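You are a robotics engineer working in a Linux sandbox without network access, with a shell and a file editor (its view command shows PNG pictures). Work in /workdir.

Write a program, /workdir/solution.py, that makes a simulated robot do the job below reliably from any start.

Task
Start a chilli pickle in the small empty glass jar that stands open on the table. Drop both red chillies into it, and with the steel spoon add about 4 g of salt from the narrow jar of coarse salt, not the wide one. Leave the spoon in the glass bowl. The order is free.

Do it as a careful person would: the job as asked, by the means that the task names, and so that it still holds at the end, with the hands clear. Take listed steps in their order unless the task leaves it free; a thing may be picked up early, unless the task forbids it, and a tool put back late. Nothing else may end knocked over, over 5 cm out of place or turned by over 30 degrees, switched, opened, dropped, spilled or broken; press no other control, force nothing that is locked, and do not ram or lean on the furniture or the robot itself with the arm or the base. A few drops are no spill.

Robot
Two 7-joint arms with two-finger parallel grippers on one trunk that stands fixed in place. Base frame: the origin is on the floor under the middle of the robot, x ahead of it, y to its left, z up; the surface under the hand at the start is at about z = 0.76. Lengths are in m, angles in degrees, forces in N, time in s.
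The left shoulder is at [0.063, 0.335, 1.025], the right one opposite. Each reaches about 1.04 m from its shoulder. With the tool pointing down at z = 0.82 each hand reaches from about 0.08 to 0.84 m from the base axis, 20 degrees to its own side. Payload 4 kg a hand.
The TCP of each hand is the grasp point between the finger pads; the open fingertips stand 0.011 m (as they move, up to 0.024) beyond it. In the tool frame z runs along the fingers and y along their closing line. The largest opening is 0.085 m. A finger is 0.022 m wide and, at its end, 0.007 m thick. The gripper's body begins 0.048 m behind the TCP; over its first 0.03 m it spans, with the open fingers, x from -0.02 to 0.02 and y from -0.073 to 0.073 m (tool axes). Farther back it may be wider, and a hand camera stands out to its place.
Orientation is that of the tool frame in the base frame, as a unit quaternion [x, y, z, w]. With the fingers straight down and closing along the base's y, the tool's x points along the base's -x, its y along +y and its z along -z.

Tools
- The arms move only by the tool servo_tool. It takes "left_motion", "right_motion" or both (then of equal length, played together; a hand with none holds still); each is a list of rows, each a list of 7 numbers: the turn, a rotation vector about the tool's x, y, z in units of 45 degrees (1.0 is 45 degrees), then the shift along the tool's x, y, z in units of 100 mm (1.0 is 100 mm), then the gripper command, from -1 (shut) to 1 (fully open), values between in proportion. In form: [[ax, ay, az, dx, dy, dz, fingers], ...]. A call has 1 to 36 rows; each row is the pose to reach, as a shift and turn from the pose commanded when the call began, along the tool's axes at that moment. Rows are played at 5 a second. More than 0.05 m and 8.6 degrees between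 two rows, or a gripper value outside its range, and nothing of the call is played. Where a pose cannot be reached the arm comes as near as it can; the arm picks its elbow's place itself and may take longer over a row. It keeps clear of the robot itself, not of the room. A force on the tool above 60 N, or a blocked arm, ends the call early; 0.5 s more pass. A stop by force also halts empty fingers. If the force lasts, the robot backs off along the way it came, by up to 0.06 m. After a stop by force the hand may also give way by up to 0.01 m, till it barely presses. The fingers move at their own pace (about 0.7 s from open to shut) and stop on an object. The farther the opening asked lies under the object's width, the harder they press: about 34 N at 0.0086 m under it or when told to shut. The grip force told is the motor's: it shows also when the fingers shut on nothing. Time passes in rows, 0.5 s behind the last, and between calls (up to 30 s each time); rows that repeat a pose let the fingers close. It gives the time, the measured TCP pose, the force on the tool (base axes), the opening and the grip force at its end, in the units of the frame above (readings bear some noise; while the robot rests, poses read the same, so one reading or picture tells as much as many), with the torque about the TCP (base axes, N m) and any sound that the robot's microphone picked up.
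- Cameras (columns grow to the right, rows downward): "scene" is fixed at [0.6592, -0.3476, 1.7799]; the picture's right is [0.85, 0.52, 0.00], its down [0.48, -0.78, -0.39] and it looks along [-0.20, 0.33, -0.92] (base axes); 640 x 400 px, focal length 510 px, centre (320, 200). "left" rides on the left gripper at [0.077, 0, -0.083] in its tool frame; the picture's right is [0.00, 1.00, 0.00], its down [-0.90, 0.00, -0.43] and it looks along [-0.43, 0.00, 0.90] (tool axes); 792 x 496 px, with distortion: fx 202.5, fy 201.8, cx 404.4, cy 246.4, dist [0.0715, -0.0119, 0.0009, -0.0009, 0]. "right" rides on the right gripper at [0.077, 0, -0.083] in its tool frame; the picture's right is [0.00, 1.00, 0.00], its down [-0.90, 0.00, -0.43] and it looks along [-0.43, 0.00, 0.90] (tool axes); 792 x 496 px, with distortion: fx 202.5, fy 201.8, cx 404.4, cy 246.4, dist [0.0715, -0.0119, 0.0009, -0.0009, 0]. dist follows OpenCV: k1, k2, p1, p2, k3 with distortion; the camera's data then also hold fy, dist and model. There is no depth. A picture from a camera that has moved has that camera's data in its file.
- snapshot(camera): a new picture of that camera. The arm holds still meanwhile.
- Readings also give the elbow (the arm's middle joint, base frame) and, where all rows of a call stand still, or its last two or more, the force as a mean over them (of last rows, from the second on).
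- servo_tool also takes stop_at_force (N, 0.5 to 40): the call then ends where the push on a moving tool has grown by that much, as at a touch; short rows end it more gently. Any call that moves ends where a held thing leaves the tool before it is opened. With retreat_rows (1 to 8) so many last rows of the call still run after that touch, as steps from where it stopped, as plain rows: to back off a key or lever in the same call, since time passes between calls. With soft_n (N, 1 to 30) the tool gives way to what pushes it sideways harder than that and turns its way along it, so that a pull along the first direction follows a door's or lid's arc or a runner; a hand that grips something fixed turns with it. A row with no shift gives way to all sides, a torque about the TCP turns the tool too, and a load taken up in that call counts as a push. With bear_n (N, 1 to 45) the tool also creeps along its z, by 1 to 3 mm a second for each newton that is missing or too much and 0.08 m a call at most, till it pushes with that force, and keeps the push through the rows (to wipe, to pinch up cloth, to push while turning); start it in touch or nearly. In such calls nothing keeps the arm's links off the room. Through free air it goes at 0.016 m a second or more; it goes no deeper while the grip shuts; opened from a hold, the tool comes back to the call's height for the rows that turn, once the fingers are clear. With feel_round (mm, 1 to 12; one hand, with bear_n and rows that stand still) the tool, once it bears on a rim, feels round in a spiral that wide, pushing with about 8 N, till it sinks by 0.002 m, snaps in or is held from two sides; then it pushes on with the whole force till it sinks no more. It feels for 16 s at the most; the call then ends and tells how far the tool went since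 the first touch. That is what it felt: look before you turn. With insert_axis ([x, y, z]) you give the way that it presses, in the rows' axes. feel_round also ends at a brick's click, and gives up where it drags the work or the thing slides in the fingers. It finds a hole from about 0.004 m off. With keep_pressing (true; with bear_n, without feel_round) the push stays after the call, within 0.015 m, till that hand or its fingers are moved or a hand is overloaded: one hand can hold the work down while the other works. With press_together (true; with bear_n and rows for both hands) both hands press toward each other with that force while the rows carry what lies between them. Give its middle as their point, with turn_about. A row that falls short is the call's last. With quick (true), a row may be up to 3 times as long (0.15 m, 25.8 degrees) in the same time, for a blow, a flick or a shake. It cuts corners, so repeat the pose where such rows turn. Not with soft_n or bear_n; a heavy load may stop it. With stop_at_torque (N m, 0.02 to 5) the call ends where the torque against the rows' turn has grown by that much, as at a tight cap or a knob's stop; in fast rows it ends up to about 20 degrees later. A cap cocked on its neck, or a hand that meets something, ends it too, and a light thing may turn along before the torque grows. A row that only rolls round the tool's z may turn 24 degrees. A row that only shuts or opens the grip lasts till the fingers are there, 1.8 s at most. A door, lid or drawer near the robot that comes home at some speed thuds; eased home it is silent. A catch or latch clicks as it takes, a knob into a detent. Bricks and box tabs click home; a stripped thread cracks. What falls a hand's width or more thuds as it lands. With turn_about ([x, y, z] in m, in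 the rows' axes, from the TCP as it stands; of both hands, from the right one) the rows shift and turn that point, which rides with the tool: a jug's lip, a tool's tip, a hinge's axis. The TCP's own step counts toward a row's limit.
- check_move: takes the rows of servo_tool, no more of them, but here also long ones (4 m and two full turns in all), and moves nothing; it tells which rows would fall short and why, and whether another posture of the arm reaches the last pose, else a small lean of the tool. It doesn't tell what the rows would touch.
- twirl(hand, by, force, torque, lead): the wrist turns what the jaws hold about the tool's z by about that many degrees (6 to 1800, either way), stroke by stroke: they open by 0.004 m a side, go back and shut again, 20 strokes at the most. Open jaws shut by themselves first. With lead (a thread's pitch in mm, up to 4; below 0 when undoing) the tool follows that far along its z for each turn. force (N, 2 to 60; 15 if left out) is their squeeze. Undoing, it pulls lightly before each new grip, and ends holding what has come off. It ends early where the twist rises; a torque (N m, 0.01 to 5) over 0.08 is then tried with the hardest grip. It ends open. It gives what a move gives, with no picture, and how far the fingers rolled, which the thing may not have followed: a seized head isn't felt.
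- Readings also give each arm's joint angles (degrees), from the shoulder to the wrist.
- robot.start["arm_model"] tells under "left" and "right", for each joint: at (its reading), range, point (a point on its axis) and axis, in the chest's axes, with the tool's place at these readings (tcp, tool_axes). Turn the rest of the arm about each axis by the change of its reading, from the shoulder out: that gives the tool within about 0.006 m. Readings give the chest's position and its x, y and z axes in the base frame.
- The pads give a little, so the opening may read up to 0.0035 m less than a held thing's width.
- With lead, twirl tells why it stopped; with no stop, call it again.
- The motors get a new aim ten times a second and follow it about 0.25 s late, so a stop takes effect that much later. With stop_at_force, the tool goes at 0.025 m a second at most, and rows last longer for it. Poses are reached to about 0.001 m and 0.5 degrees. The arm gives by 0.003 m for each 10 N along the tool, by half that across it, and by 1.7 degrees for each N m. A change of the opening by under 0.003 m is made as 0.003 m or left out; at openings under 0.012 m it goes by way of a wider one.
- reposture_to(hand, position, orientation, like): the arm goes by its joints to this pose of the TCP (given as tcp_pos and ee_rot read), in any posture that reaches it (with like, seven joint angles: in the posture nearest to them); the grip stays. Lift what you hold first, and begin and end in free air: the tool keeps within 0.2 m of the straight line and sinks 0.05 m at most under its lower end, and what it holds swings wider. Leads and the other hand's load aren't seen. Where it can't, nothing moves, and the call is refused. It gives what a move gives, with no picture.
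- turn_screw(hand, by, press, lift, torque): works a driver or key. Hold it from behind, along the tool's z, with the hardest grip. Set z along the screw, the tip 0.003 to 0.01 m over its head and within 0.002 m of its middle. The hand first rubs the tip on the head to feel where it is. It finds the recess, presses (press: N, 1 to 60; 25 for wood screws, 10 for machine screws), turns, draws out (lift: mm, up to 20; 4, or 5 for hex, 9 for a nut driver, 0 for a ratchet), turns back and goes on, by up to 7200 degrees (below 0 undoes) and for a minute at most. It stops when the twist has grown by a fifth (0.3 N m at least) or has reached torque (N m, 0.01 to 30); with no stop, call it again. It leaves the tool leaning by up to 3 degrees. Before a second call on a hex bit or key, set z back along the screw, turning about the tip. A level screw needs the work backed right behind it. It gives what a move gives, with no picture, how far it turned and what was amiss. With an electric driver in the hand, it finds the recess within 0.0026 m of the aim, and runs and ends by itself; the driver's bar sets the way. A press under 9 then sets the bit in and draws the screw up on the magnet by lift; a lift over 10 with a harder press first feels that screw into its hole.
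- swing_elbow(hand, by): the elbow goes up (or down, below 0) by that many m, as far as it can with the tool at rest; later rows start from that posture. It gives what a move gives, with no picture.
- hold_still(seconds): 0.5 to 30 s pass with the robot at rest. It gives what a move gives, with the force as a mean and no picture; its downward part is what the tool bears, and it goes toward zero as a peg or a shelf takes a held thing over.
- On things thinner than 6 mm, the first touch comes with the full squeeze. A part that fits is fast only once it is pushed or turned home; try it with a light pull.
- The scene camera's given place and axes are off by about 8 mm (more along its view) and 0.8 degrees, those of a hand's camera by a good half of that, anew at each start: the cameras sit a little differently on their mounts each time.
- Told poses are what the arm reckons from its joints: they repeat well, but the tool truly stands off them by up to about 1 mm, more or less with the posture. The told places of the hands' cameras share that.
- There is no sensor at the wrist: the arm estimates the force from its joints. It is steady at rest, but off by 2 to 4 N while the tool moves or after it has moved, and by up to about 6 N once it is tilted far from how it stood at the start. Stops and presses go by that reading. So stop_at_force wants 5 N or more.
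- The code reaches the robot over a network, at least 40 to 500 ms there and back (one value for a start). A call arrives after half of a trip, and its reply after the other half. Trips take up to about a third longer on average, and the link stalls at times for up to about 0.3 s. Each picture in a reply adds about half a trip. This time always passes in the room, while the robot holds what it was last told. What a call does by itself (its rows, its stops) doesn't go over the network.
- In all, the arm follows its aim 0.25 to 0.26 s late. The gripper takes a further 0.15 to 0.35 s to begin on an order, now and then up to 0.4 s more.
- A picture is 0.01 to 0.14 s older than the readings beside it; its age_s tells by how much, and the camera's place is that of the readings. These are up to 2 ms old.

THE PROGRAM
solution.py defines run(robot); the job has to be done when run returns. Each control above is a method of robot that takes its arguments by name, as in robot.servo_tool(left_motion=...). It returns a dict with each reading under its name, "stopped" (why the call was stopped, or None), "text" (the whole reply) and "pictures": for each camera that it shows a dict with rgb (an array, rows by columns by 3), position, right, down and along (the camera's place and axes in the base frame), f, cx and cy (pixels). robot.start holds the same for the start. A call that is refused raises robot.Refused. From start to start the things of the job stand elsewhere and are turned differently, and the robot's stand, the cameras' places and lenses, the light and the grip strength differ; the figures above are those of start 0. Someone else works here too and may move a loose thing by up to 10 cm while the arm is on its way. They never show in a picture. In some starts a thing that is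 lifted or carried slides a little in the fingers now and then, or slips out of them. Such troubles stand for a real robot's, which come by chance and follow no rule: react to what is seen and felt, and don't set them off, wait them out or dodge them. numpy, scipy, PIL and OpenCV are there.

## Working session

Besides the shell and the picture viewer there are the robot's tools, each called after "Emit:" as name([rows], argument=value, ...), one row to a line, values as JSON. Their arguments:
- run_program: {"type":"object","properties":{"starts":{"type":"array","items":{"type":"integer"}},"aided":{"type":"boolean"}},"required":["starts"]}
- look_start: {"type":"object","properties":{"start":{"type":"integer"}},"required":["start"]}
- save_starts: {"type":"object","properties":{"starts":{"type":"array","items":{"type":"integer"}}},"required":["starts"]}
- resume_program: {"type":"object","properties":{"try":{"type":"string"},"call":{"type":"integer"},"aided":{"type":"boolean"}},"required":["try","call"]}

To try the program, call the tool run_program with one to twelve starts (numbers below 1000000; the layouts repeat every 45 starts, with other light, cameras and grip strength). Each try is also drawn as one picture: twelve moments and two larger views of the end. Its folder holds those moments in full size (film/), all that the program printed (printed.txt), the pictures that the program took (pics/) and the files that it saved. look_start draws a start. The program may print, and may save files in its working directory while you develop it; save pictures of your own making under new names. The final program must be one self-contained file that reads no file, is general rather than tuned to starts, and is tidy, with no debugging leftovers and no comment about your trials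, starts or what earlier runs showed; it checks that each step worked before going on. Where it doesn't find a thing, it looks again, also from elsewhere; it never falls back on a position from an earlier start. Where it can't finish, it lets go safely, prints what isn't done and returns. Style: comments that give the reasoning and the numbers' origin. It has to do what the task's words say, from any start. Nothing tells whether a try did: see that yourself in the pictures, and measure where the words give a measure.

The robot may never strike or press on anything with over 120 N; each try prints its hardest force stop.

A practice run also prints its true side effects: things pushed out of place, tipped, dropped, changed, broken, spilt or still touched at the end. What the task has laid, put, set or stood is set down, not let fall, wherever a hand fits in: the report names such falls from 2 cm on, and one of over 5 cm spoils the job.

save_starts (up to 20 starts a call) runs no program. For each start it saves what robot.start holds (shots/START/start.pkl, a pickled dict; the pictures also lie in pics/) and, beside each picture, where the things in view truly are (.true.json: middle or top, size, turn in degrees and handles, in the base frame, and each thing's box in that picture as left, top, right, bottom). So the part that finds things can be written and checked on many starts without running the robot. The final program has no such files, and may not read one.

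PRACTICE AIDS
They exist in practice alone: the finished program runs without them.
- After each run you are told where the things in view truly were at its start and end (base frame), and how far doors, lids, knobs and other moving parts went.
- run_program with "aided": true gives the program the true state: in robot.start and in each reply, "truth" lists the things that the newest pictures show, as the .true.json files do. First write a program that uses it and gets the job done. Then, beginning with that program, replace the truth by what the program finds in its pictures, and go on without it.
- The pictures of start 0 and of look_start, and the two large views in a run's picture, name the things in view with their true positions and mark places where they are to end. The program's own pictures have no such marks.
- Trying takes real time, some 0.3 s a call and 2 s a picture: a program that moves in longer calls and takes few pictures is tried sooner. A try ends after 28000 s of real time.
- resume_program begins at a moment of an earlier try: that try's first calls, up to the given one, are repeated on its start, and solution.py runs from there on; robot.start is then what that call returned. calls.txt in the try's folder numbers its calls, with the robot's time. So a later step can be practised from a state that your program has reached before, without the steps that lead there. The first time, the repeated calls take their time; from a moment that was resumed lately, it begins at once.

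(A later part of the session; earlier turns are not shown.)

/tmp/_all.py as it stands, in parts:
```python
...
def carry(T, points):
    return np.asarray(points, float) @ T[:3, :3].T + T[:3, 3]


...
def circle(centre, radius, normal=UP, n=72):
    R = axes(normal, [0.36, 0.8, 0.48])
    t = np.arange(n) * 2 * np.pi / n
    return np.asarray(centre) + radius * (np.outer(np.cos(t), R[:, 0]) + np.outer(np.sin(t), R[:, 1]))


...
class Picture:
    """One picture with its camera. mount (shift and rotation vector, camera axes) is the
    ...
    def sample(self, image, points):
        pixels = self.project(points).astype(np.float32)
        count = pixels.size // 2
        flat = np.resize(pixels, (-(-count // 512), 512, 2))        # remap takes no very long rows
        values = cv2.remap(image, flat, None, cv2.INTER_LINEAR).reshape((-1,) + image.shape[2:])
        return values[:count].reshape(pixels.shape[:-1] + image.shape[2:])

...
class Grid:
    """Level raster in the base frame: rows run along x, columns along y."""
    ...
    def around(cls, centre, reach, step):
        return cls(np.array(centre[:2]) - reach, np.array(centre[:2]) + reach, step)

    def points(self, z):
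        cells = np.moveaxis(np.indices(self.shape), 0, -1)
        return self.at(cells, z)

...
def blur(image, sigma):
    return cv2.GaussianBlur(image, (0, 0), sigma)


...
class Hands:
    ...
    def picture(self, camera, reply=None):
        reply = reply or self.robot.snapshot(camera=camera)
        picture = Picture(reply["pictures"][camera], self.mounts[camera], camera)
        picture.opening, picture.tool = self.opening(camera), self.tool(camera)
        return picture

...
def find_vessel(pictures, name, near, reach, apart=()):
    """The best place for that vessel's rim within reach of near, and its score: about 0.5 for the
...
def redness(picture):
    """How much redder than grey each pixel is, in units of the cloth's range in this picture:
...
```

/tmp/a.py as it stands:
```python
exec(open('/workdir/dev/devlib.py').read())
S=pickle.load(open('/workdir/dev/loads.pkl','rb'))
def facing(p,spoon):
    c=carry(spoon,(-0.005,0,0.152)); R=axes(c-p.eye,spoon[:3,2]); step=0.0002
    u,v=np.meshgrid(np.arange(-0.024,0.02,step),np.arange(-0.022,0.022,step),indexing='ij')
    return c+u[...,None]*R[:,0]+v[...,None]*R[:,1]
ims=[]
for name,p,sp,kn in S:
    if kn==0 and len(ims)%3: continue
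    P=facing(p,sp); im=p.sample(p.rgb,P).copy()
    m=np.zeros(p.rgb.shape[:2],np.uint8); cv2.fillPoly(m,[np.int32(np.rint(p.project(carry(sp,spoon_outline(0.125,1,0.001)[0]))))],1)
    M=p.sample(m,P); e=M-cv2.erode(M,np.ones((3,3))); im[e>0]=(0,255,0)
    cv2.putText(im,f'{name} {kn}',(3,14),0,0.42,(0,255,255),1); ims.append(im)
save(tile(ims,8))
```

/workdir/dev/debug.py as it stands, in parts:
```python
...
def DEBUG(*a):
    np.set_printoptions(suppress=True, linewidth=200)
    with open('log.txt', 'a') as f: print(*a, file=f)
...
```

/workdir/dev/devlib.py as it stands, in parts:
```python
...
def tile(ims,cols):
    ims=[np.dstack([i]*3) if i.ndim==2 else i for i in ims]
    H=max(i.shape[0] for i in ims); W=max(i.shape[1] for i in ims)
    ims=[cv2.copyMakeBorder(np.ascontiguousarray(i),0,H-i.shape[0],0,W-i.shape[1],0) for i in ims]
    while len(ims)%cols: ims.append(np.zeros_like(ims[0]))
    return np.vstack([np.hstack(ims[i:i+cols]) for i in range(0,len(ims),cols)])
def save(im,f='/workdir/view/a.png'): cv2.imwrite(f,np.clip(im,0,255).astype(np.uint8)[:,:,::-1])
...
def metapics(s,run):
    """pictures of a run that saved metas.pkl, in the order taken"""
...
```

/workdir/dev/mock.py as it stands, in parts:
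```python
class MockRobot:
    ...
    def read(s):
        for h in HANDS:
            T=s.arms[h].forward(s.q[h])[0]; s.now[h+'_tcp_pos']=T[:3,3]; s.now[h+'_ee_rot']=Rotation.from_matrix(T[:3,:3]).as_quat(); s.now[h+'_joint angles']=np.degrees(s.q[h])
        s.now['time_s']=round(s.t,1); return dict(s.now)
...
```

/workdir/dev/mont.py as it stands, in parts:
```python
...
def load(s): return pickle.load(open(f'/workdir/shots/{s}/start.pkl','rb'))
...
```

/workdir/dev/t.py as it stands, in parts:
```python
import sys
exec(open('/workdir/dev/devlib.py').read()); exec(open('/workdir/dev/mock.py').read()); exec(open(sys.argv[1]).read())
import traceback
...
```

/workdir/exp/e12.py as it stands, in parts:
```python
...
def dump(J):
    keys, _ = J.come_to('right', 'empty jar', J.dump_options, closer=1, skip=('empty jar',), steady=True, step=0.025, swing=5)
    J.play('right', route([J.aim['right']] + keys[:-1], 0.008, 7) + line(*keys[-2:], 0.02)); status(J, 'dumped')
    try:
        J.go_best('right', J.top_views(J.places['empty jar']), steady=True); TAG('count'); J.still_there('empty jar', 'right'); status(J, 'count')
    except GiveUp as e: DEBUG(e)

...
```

```bash
cd /workdir; cat runs/012_start3/log.txt; ls runs/012_start3 runs/012_start3/pics | head -80
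```

```text
      pic 0 left 0.0  ['__init__', 'run', '<module>']
      pic 1 right 0.0  ['__init__', 'run', '<module>']
      pic 2 left 5.1  ['look_from', 'survey', 'run']
      pic 3 right 10.7  ['look_from', 'survey', 'run']
      pic 4 right 12.7  ['look_from', 'survey', 'run']
      pic 5 left 15.1  ['look_from', 'survey', 'run']
salt jar [0.8278 0.0336 0.8835] 0.61
glass bowl [0.637  0.1564 0.8114] 0.47
empty jar [ 0.6314 -0.1622  0.878 ] 0.53
survey 15.1 [-2, 33, -9, 87, -8, 13, 16] [4, 23, -10, 104, -19, 6, 26] 0.0851 0.0851
   spoon [ 6.5868  6.6845  0.059  24.0613  0.0005] 0.55
      pic 6 left 31.8  ['view', 'still_there', 'turn_spoon']
   check glass bowl [0.6373 0.157  0.8114] [0.0003 0.0005 0.    ] 0.55 [[0.638, 0.158, 0.787]]
   spoon [ 6.2987  6.5147  0.0607 24.9466 -0.0006] 0.4
   elbow right [-0.052  0.052  0.018] [ 40.  44.  -2. 134.  -2. -63.   2.] (np.float64(0.0009426850884450461), np.float64(0.10956158916354104)) 55.8
      pic 7 right 55.8  ['view', 'still_there', 'take_spoon']
   check glass bowl [0.6358 0.1552 0.8114] [-0.0015 -0.0018  0.    ] 0.63 [[0.638, 0.158, 0.787]]
   spoon [215.2437   5.7416   0.0618  26.1901   0.0006] 0.45
spoon 64.3 [-13, -1, -13, 121, -2, 20, 2] [-29, 32, 2, 112, 97, -78, -38] 0.0851 0.0131
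      pic 8 right 64.3  ['see_held_spoon', 'run', '<module>']
   held spoon False [ 0.0015 -0.0004 -0.0168  0.902   0.2979] 0.4 [ 0.0002 -0.0012  0.1513]
      pic 9 left 67.5  ['view', 'still_there', 'come_to']
   check salt jar [0.8291 0.0342 0.8835] [0.0013 0.0005 0.    ] 0.72 [[0.83, 0.035, 0.821]]
jar 74.2 [3, 53, -20, 86, 26, -25, -2] [-29, 32, 2, 112, 97, -78, -38] 0.0752 0.0131
      pic 10 left 74.2  ['see_held_jar', 'run', '<module>']
   held jar [ 0.0678  0.0004 -0.0235 20.6241] 0.42 [0.42, 0.42, 0.19, 0.42, 0.32, 0.23, 0.41]
   stations [0.1 0.1 0.1 0.6 1.2 1.3] [0.69 0.02 1.03] -7
tilted 79.8 [18, 29, 3, 88, 26, 30, 49] [-29, 32, 2, 112, 97, -78, -38] 0.0752 0.0131
      pic 11 left 81.5  ['see_held_jar', 'enter', 'run']
   held jar [ 0.0682  0.0009 -0.0232 20.7027] 0.4 [0.4, 0.4, 0.4, 0.4, 0.19, 0.19, 0.31]
      pic 12 right 81.5  ['see_held_spoon', 'enter', 'run']
   held spoon False [ 0.0027 -0.0004 -0.0179  0.7485  0.5324] 0.54 [ 0.0009 -0.002   0.1501]
      pic 13 left 85.2 empty ['show', 'enter', 'run']
   held spoon True [ 0.0016 -0.0006 -0.0119  0.0607  0.7367] 0.4 [-0.0022 -0.0027  0.1561]
      pic 14 left 90.5 scoop 0.068 ['show', 'scoop', 'run']
   held spoon True [ 0.0016 -0.0008 -0.0116  0.7682  0.4546] 0.42 [-0.0002 -0.0021  0.1564]
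scooped 90.5 [35, 34, 7, 80, 30, 39, 35] [-12, 56, -6, 76, 99, -84, -50] 0.0752 0.0131
      pic 15 left 96.0 scoop 0.072 ['show', 'scoop', 'run']
   held spoon True [ 0.0017 -0.0008 -0.012   1.9958  0.3673] 0.39 [ 0.0036 -0.0019  0.1561]
scooped 96.0 [34, 34, 7, 80, 30, 39, 35] [-12, 56, -6, 75, 99, -84, -50] 0.0752 0.0131
      pic 16 left 101.5 scoop 0.076 ['show', 'scoop', 'run']
   held spoon True [ 0.0012 -0.0012 -0.0121  3.3306  0.3732] 0.39 [ 0.0069 -0.0022  0.1559]
scooped 101.5 [34, 34, 7, 80, 30, 39, 35] [-12, 55, -6, 74, 100, -84, -52] 0.0752 0.0131
      pic 17 left 105.5 shed 30 ['show', 'shed', 'run']
   held spoon True [ 0.0008 -0.0014 -0.0117  3.5909  0.1974] 0.37 [ 0.0073 -0.0019  0.1562]
      pic 18 left 110.2 shed 42 ['show', 'shed', 'run']
   held spoon True [ 0.0008 -0.0019 -0.0116  3.7426  0.102 ] 0.41 [ 0.0078 -0.0022  0.1563]
      pic 19 left 115.7 shed 54 ['show', 'shed', 'run']
   held spoon True [ 0.0002 -0.0019 -0.0117  3.967   0.152 ] 0.41 [ 0.0078 -0.0024  0.1562]
      pic 20 right 120.8  ['view', 'still_there', 'come_to']
   check empty jar [ 0.631  -0.1631  0.878 ] [-0.0003 -0.0009  0.    ] 0.46 [[0.633, -0.161, 0.819]]
      pic 21 right 122.1  ['view', 'still_there', 'come_to']
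   check empty jar [ 0.6311 -0.1627  0.878 ] [0.0001 0.0005 0.    ] 0.54 [[0.633, -0.161, 0.819]]
dumped 127.8 [18, 29, 2, 88, 27, 30, 48] [-25, 27, -4, 110, 109, -58, 61] 0.0752 0.0131
      pic 22 right 130.5 count ['view', 'still_there', 'dump']
   check empty jar [ 0.631  -0.1627  0.878 ] [-0.0001 -0.0001  0.    ] 0.74 [[0.633, -0.161, 0.819]]
count 130.5 [18, 29, 2, 88, 27, 30, 48] [2, 35, 2, 105, 82, -25, 10] 0.0752 0.0131
      pic 23 left 133.4  ['see_held_jar', 'enter', 'run']
   held jar [ 0.069   0.0006 -0.0232 20.9312] 0.39 [0.38, 0.38, 0.38, 0.17, 0.29, 0.39, 0.3]
      pic 24 right 133.4  ['see_held_spoon', 'enter', 'run']
   held spoon False [-0.0009 -0.0011 -0.015   4.4122  0.2027] 0.5 [ 0.008  -0.0017  0.1528]
      pic 25 left 136.9 empty ['show', 'enter', 'run']
   held spoon True [-0.0007 -0.0013 -0.0119  4.1499  0.5048] 0.43 [ 0.0075 -0.0028  0.1559]
      pic 26 left 142.4 scoop 0.076 ['show', 'scoop', 'run']
   held spoon True [-0.0009 -0.0013 -0.0117  5.9513  0.0763] 0.38 [ 0.0125 -0.0016  0.1558]
scooped 142.4 [34, 33, 6, 80, 31, 39, 35] [-11, 54, -5, 75, 101, -83, -52] 0.0752 0.0131
      pic 27 right 147.4  ['view', 'still_there', 'come_to']
   check empty jar [ 0.6313 -0.1635  0.878 ] [ 0.0003 -0.0007  0.    ] 0.49 [[0.633, -0.161, 0.819]]
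      pic 28 right 148.7  ['view', 'still_there', 'come_to']
   check empty jar [ 0.6315 -0.1629  0.878 ] [0.0003 0.0006 0.    ] 0.58 [[0.633, -0.161, 0.819]]
dumped 154.4 [17, 29, 2, 88, 28, 30, 48] [-23, 26, -1, 112, 105, -58, 64] 0.0752 0.0131
      pic 29 right 156.9 count ['view', 'still_there', 'dump']
   check empty jar [ 0.6311 -0.1628  0.878 ] [-0.0004  0.0001  0.    ] 0.72 [[0.633, -0.161, 0.819]]
count 156.9 [17, 29, 2, 88, 28, 30, 48] [2, 35, 4, 105, 84, -25, 9] 0.0752 0.0131
      pic 30 left 159.9  ['see_held_jar', 'enter', 'run']
   held jar [ 0.0686  0.0009 -0.0234 20.8655] 0.4 [0.39, 0.39, 0.18, 0.39, 0.18, 0.3, 0.4]
      pic 31 right 159.9  ['see_held_spoon', 'enter', 'run']
   held spoon False [-0.0019 -0.0008 -0.0155  6.5879  0.3474] 0.5 [ 0.0134 -0.0018  0.1519]
      pic 32 left 163.4 empty ['show', 'enter', 'run']
   held spoon True [-0.0021 -0.001  -0.012   7.0088  0.5841] 0.42 [ 0.0144 -0.0027  0.1552]
      pic 33 left 169.2 scoop 0.081 ['show', 'scoop', 'run']
   held spoon True [-0.0027 -0.0012 -0.0119  8.2168  0.2259] 0.39 [ 0.0173 -0.0018  0.1549]
scooped 169.2 [34, 33, 7, 80, 30, 39, 35] [-10, 52, -3, 74, 102, -82, -54] 0.0752 0.0131
spot [ 0.66333052 -0.01606873  0.        ] 0.10991173222353473
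spilled 182.3 [18, 29, 3, 88, 27, 30, 48] [47, 24, 39, 130, 45, -40, 76] 0.0752 0.0131
      pic 34 right 185.3 spill ['run', '<module>', '_run_code']
      pic 35 right 186.9 spill ['run', '<module>', '_run_code']
      pic 36 right 188.4 spill ['run', '<module>', '_run_code']
end 188.4 [18, 29, 3, 88, 27, 30, 48] [22, 42, 7, 89, 98, -26, -11] 0.0752 0.0131
runs/012_start3:
calls.txt
film
film.png
log.txt
metas.pkl
pics
printed.txt
solution.py

runs/012_start3/pics:
000_left.json
000_left.png
000_right.json
000_right.png
000_scene.json
000_scene.png
003_left.json
003_left.png
006_right.json
006_right.png
008_right.json
008_right.png
010_left.json
010_left.png
014_left.json
014_left.png
029_right.json
029_right.png
036_right.json
036_right.png
038_left.json
038_left.png
043_left.json
043_left.png
047_left.json
047_left.png
048_right.json
048_right.png
052_left.json
052_left.png
055_left.json
055_left.png
058_left.json
058_left.png
061_left.json
061_left.png
063_left.json
063_left.png
066_left.json
066_left.png
068_left.json
068_left.png
072_right.json
072_right.png
074_right.json
074_right.png
078_right.json
078_right.png
080_left.json
080_left.png
081_right.json
081_right.png
085_left.json
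085_left.png
088_left.json
088_left.png
091_right.json
091_right.png
093_right.json
093_right.png
097_right.json
097_right.png
099_left.json
099_left.png
100_right.json
100_right.png
104_left.json
104_left.png
106_left.json
```

```bash
cd /workdir; cat > /tmp/c.py <<'EOF'
exec(open('/workdir/dev/devlib.py').read())
C=[]
for s,kn in ((3,(0.33+6*.08,5*.33+41*.08)),(5,(.33+.16,8*.33+38*.08)),(7,(0,8*.33+37*.08))):
    P=[p for p in metapics(s,'012') if p.tag=='count']
    for p,k in zip(P,kn):
        p.cover=[(*carry(p.tool,b[:3]),b[3]) for b in p.m['load']['right']]
        place,sc=find_vessel([p],'empty jar',p.m['places']['empty jar'],0.03)
        C.append((s,p,place,k)); print(s,place,sc,p.eye,k)
pickle.dump([(s,p.__dict__,place,k) for s,p,place,k in C],open('/workdir/dev/counts.pkl','wb'))
ims=[]
for s,p,place,k in C:
    g=Grid.around(place,0.045,0.0002); im=p.sample(p.rgb,g.points(0.768)).copy()
    cv2.circle(im,(225,225),int(0.0365/0.0002),(0,255,0),1); cv2.putText(im,'%d %.1f'%(s,k),(3,14),0,0.5,(0,255,255),1); ims.append(im)
save(tile(ims,3))
EOF
python3 /tmp/c.py
```

```text
3 [ 0.63099989 -0.1627307   0.878     ] 0.7380970120429993 [ 0.62016486 -0.16993008  0.99948152] 0.81
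3 [ 0.63114153 -0.16279481  0.878     ] 0.7168367505073547 [ 0.62106675 -0.16993362  0.9997863 ] 4.930000000000001
5 [ 0.86978073 -0.07289338  0.878     ] 0.6708227396011353 [ 0.86034015 -0.0791665   1.00003132] 0.49
5 [ 0.89085932 -0.06974846  0.878     ] 0.7643253803253174 [ 0.85997286 -0.08084993  0.99996836] 5.68
7 [ 0.84908048 -0.07427521  0.878     ] 0.7648603320121765 [ 0.83822481 -0.081179    1.00044997] 0
7 [ 0.85150713 -0.07066243  0.878     ] 0.7840977311134338 [ 0.83852017 -0.08067597  1.00025568] 5.6
```

View /workdir/view/a.png

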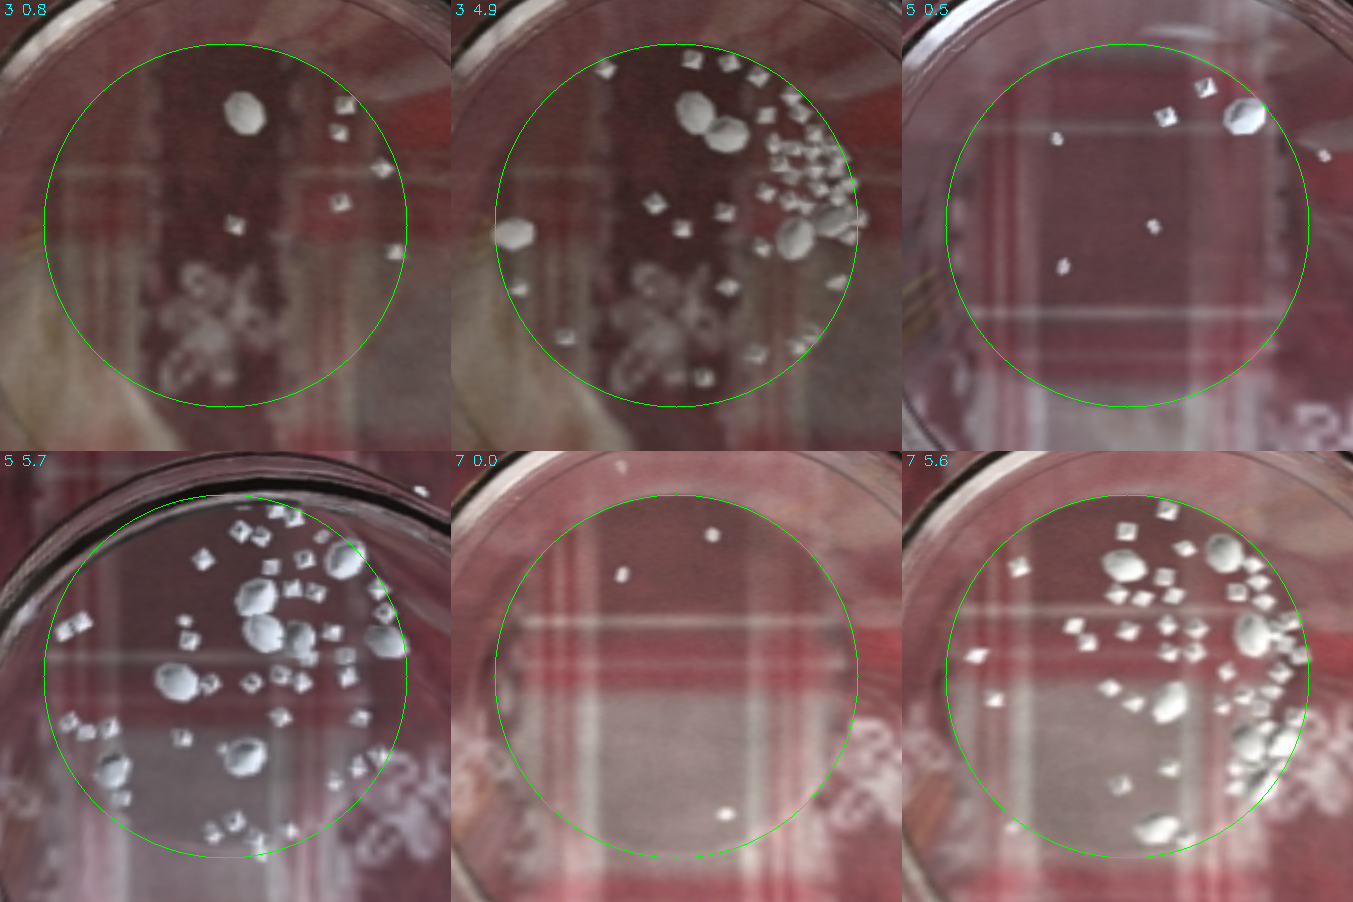

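```bash
cd /workdir; cat > /tmp/c2.py <<'EOF'
exec(open('/workdir/dev/devlib.py').read())
C=[]
for s,d,place,k in pickle.load(open('/workdir/dev/counts.pkl','rb')):
    p=Picture.__new__(Picture); p.__dict__=d; C.append((s,p,place,k))
ims=[]
for s,p,place,k in C:
    g=Grid.around(place,0.04,0.00025); P=g.points(0.768); im=p.sample(p.rgb,P).copy()
    L=np.log(p.sample(p.rgb.astype(np.float32),P)+8)
    inside=(np.linalg.norm(P[...,:2]-place[:2],axis=-1)<0.037)
    cloth=inside.astype(np.float32)
    for _ in range(4):
        bg=blur(L[...,0]*cloth,0.006/g.step)/(blur(cloth,0.006/g.step)+1e-6)
        w=L[...,1]-bg
        cloth=np.float32(inside&(cv2.dilate(np.uint8(w>0.12),np.ones((9,9)))==0))
    r=p.sample(redness(p),P)
    ims+= [im, np.uint8(np.clip(128+w*200,0,255)), np.uint8(np.clip(128+(L[...,0]-bg)*200,0,255)), np.uint8(np.clip(128+r*150,0,255))]
save(tile(ims[4:8]+ims[12:],4))
EOF
python3 /tmp/c2.py
```

```text
(no output)
```

View /workdir/view/a.png

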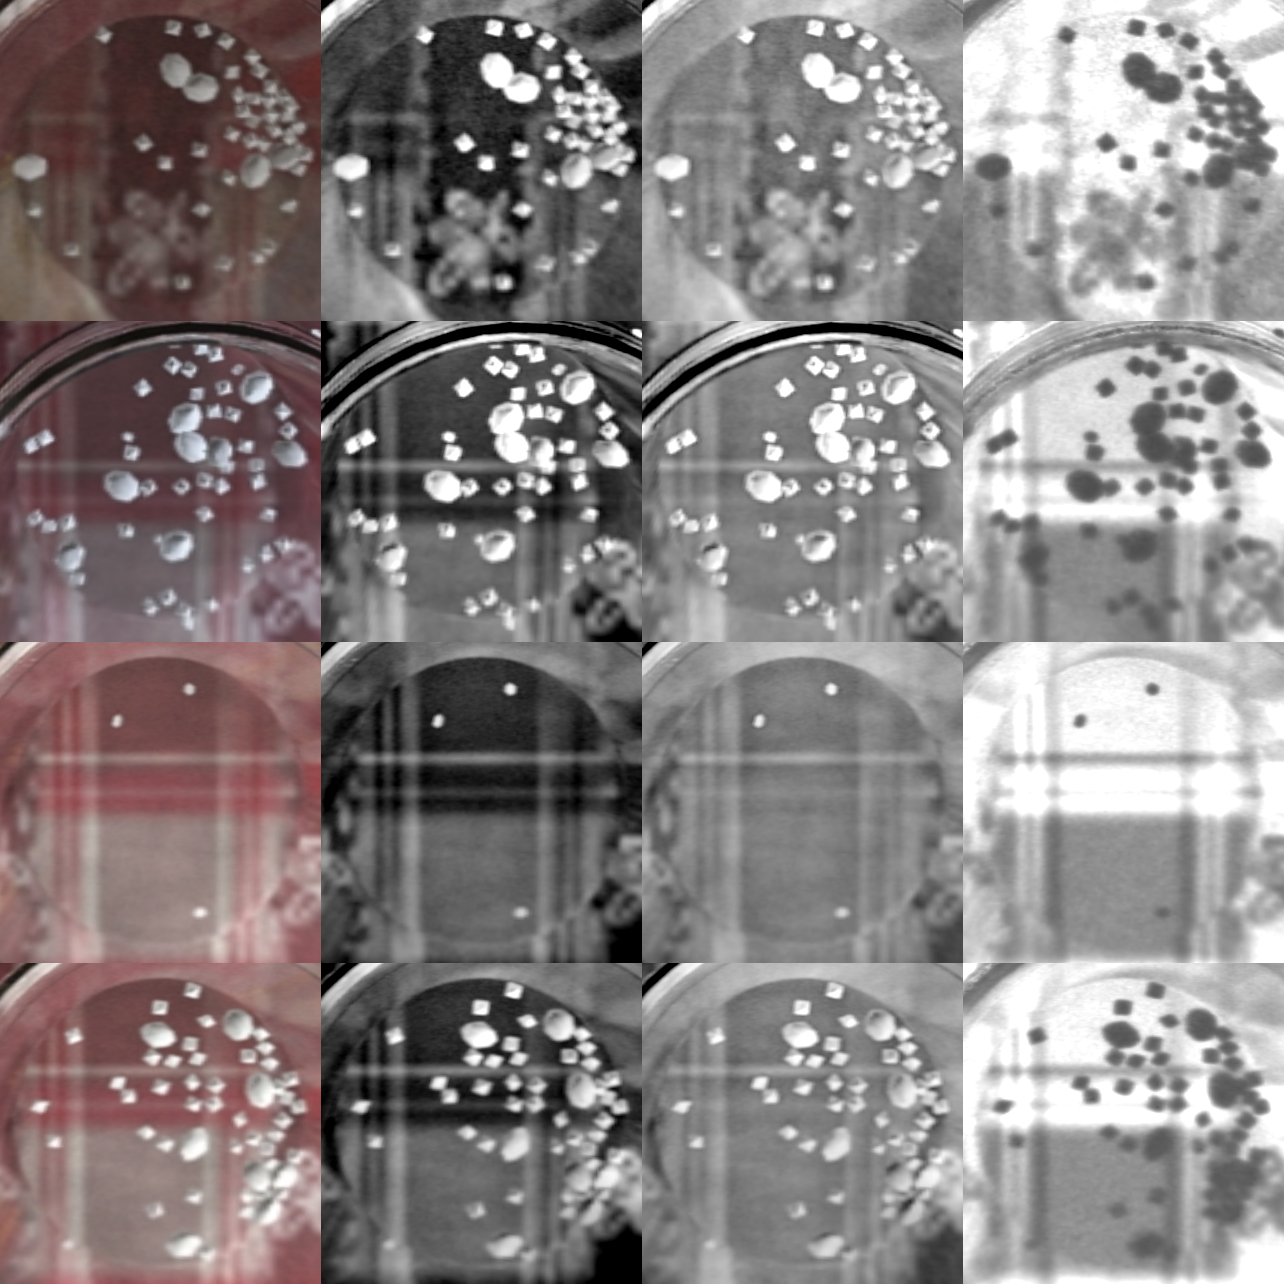

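```bash
cd /workdir; cat > /tmp/c3.py <<'EOF'
exec(open('/workdir/dev/devlib.py').read())
C=[]
for s,d,place,k in pickle.load(open('/workdir/dev/counts.pkl','rb')):
    p=Picture.__new__(Picture); p.__dict__=d; C.append((s,p,place,k))
import matplotlib; matplotlib.use('Agg'); import matplotlib.pyplot as plt
f,ax=plt.subplots(2,3,figsize=(15,9))
for a,(s,p,place,k) in zip(ax.ravel(),C):
    g=Grid.around(place,0.04,0.00025); P=g.points(0.768)
    L=np.log(p.sample(p.rgb.astype(np.float32),P)+8)
    inside=(np.linalg.norm(P[...,:2]-place[:2],axis=-1)<0.037)
    cloth=inside.astype(np.float32)
    for _ in range(4):
        bg=blur(L[...,0]*cloth,0.006/g.step)/(blur(cloth,0.006/g.step)+1e-6)
        w=L[...,1]-bg
        cloth=np.float32(inside&(cv2.dilate(np.uint8(w>0.12),np.ones((9,9)))==0))
    r=p.sample(redness(p),P)
    a.hist2d(r[inside],(L[...,0]-bg)[inside],bins=100,range=[[-.6,1],[-.6,1]],norm=matplotlib.colors.LogNorm()); a.set_title(str((s,k))); a.grid()
plt.tight_layout(); plt.savefig('/workdir/view/a.png',dpi=80)
EOF
python3 /tmp/c3.py
```

```text
Traceback (most recent call last):
  File "/tmp/c3.py", line 5, in <module>
    import matplotlib; matplotlib.use('Agg'); import matplotlib.pyplot as plt
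    ^^^^^^^^^^^^^^^^^
ModuleNotFoundError: No module named 'matplotlib'
```

View /workdir/view/a.png

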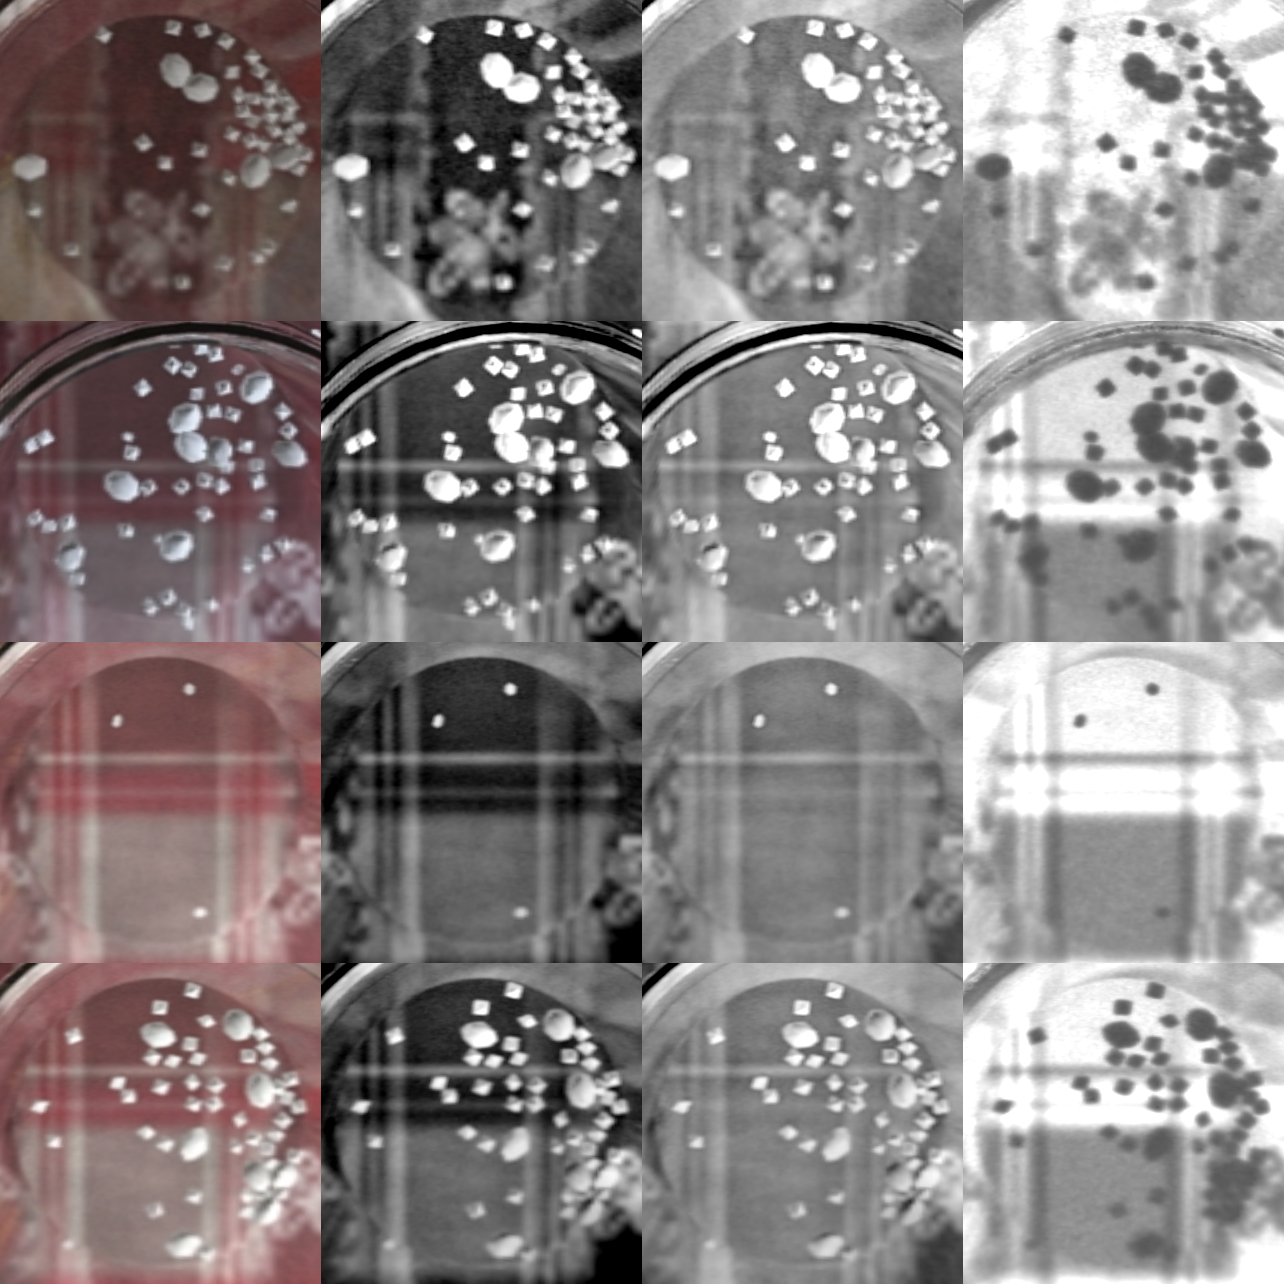

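```bash
cd /workdir; cat > /tmp/c3.py <<'EOF'
exec(open('/workdir/dev/devlib.py').read())
C=[]
for s,d,place,k in pickle.load(open('/workdir/dev/counts.pkl','rb')):
    p=Picture.__new__(Picture); p.__dict__=d; C.append((s,p,place,k))
ims=[]
for (s,p,place,k) in C:
    g=Grid.around(place,0.04,0.00025); P=g.points(0.768)
    L=np.log(p.sample(p.rgb.astype(np.float32),P)+8)
    inside=(np.linalg.norm(P[...,:2]-place[:2],axis=-1)<0.037)
    cloth=inside.astype(np.float32)
    for _ in range(4):
        bg=blur(L[...,0]*cloth,0.006/g.step)/(blur(cloth,0.006/g.step)+1e-6)
        w=L[...,1]-bg
        cloth=np.float32(inside&(cv2.dilate(np.uint8(w>0.12),np.ones((9,9)))==0))
    r=p.sample(redness(p),P)
    H=np.histogram2d((L[...,0]-bg)[inside],r[inside],bins=100,range=[[-.6,1],[-.6,1]])[0][::-1]
    im=cv2.resize(np.uint8(np.clip(np.log1p(H)*45,0,255)),(400,400),interpolation=0); im=np.dstack([im]*3)
    for v in np.arange(-.4,1,.2):
        c=int(round((v+.6)/1.6*400)); col=(255,0,0) if abs(v)<.01 else (0,90,0); im[:,c]=col; im[399-c]=col
    ims.append(im)
save(tile(ims,3))
EOF
python3 /tmp/c3.py
```

```text
(no output)
```

View /workdir/view/a.png

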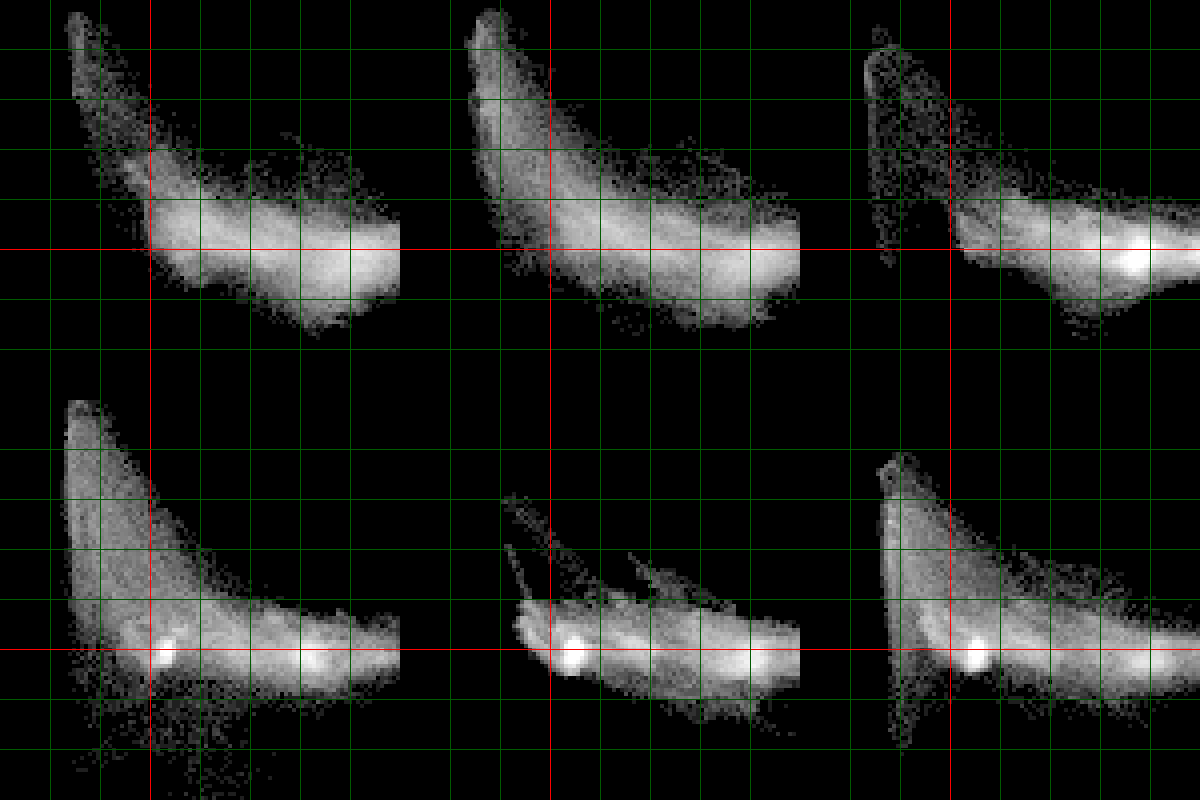

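```bash
cd /workdir; cat > src/48_salt.py <<'EOF'


JAR_FLOOR = 0.768           # height of the grains on the floor of the standing jar
GRAMS_PER_AREA = 8000       # g per square metre that loose grains cover: 0.33 g for a big one, 0.08 g for a small one


def disc(diameter):
    return cv2.getStructuringElement(cv2.MORPH_ELLIPSE, (diameter, diameter))


def salt_in_jar(picture, rim):
    """Grams on the jar's floor, seen from above. So little lies in one layer, and its grains are
    greyer and brighter than the cloth under the glass. In red the cloth is nearly even, so that
    colour gives the light that falls there."""
    grid = Grid.around(rim, 0.045, 0.00025)
    points = grid.points(JAR_FLOOR)
    floor = np.linalg.norm(points[..., :2] - rim[:2], axis=-1) < 0.0368
    bright = np.log(picture.sample(picture.rgb[..., 0].astype(np.float32), points) + 8)
    red = picture.sample(redness(picture), points)
    salt = red < -0.05
    for _ in range(3):
        cloth = np.float32(floor & (cv2.dilate(np.uint8(salt), disc(7)) == 0))
        over = bright - blur(bright * cloth, 24) / (blur(cloth, 24) + 1e-9)
        salt = (over - 0.75 * red > 0.27) | (red < -0.17)
    # Closing takes in the shaded facets; opening takes out the cloth's pale threads.
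    salt = cv2.morphologyEx(cv2.morphologyEx(np.uint8(salt & floor), cv2.MORPH_CLOSE, disc(3)), cv2.MORPH_OPEN, disc(7))
    if DEBUG: picture.mask = salt
    return float(salt.sum() * grid.step ** 2 * GRAMS_PER_AREA)
EOF
cat > /tmp/c4.py <<'EOF'
exec(open('/workdir/dev/devlib.py').read())
C=[]
for s,d,place,k in pickle.load(open('/workdir/dev/counts.pkl','rb')):
    p=Picture.__new__(Picture); p.__dict__=d; C.append((s,p,place,k))
ims=[]
for (s,p,place,k) in C:
    m=salt_in_jar(p,place); print(s,round(k,2),round(m,2))
    g=Grid.around(place,0.045,0.00025); im=p.sample(p.rgb,g.points(0.768)).copy()
    e=cv2.dilate(p.mask,np.ones((3,3)))-p.mask; im[e>0]=(0,255,0); ims.append(cv2.resize(im[25:-25,25:-25],None,fx=1.5,fy=1.5))
save(tile(ims,3))
EOF
python3 /tmp/c4.py
```

```text
3 0.81 1.05
3 4.93 4.55
5 0.49 0.64
5 5.68 6.39
7 0 0.1
7 5.6 4.93
```

View /workdir/view/a.png

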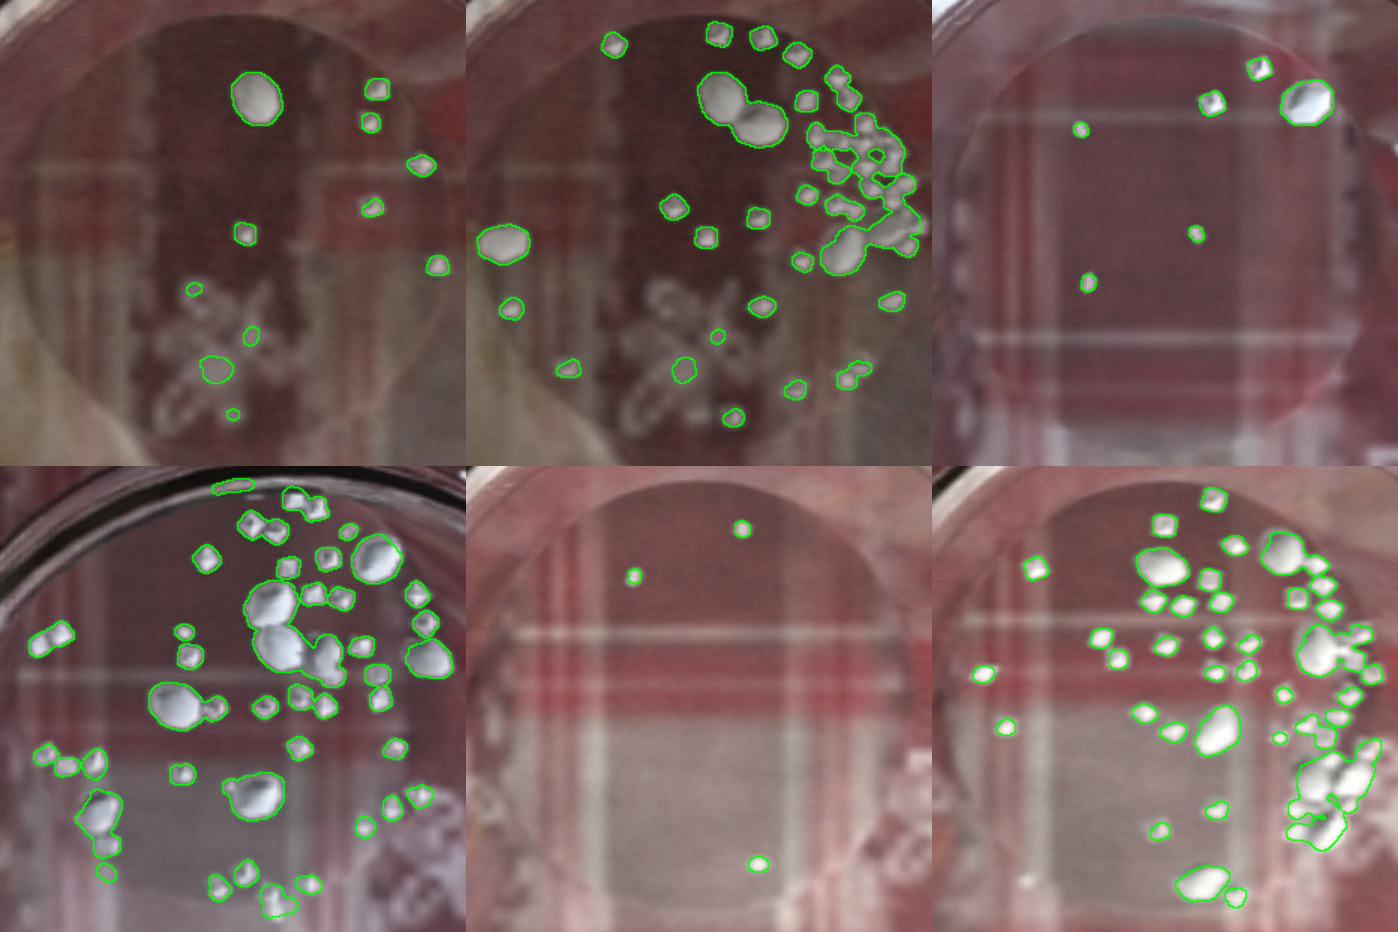

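```bash
cd /workdir; cat >> /tmp/c4.py <<'EOF'
for (s,p,place,k) in C:
    lab,n=ndimage.label(p.mask); A=np.bincount(lab.ravel())[1:]*0.0625
    small=A[(A>6)&(A<20)]; per=sum(cv2.arcLength(c,True) for c in cv2.findContours(p.mask,cv2.RETR_LIST,cv2.CHAIN_APPROX_NONE)[0])*0.25
    a=np.median(small) if len(small)>3 else 10
    d=(np.sqrt(a)-np.sqrt(10))/np.sqrt(np.pi)
    tot=A[A>0.62*a].sum()
    print(s,k,np.sort(A).round().astype(int),round(a,1),'per',round(per),'->',round((tot-d*per)*0.008,2))
EOF
python3 /tmp/c4.py
```

```text
3 0.81 1.05
3 4.93 4.55
5 0.49 0.64
5 5.68 6.39
7 0 0.1
7 5.6 4.93
3 0.81 [ 2  3  5  6  7  8  9 10 10 16 54] 9.6 per 122 -> 0.95
3 4.930000000000001 [  3   6   7   7   7   7   9   9   9   9  10  10  11  11  12  12  12  12  13  15  18  21  41 102 196] 9.8 per 474 -> 4.62
5 0.49 [ 3  4  4  9 11 48] 10 per 70 -> 0.55
5 5.68 [  5   6   6   7   8   8   8   9   9  10  10  10  10  10  10  10  11  11  11  11  12  12  12  13  13  14  21  22  22  22  24  26  35  48  52  58  64 149] 10.2 per 642 -> 6.17
7 0 [3 4 5] 10 per 21 -> 0.0
7 5.6 [  2   4   5   5   6   6   6   7   7   7   7   7   7   7   8   8   8   8   8   9   9   9   9   9   9   9   9  10  11  11  17  34  39  41  45  67 144] 8.2 per 545 -> 5.58
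```

```bash
cd /workdir; python3 /tmp/a.py
```

```text
(no output)
```

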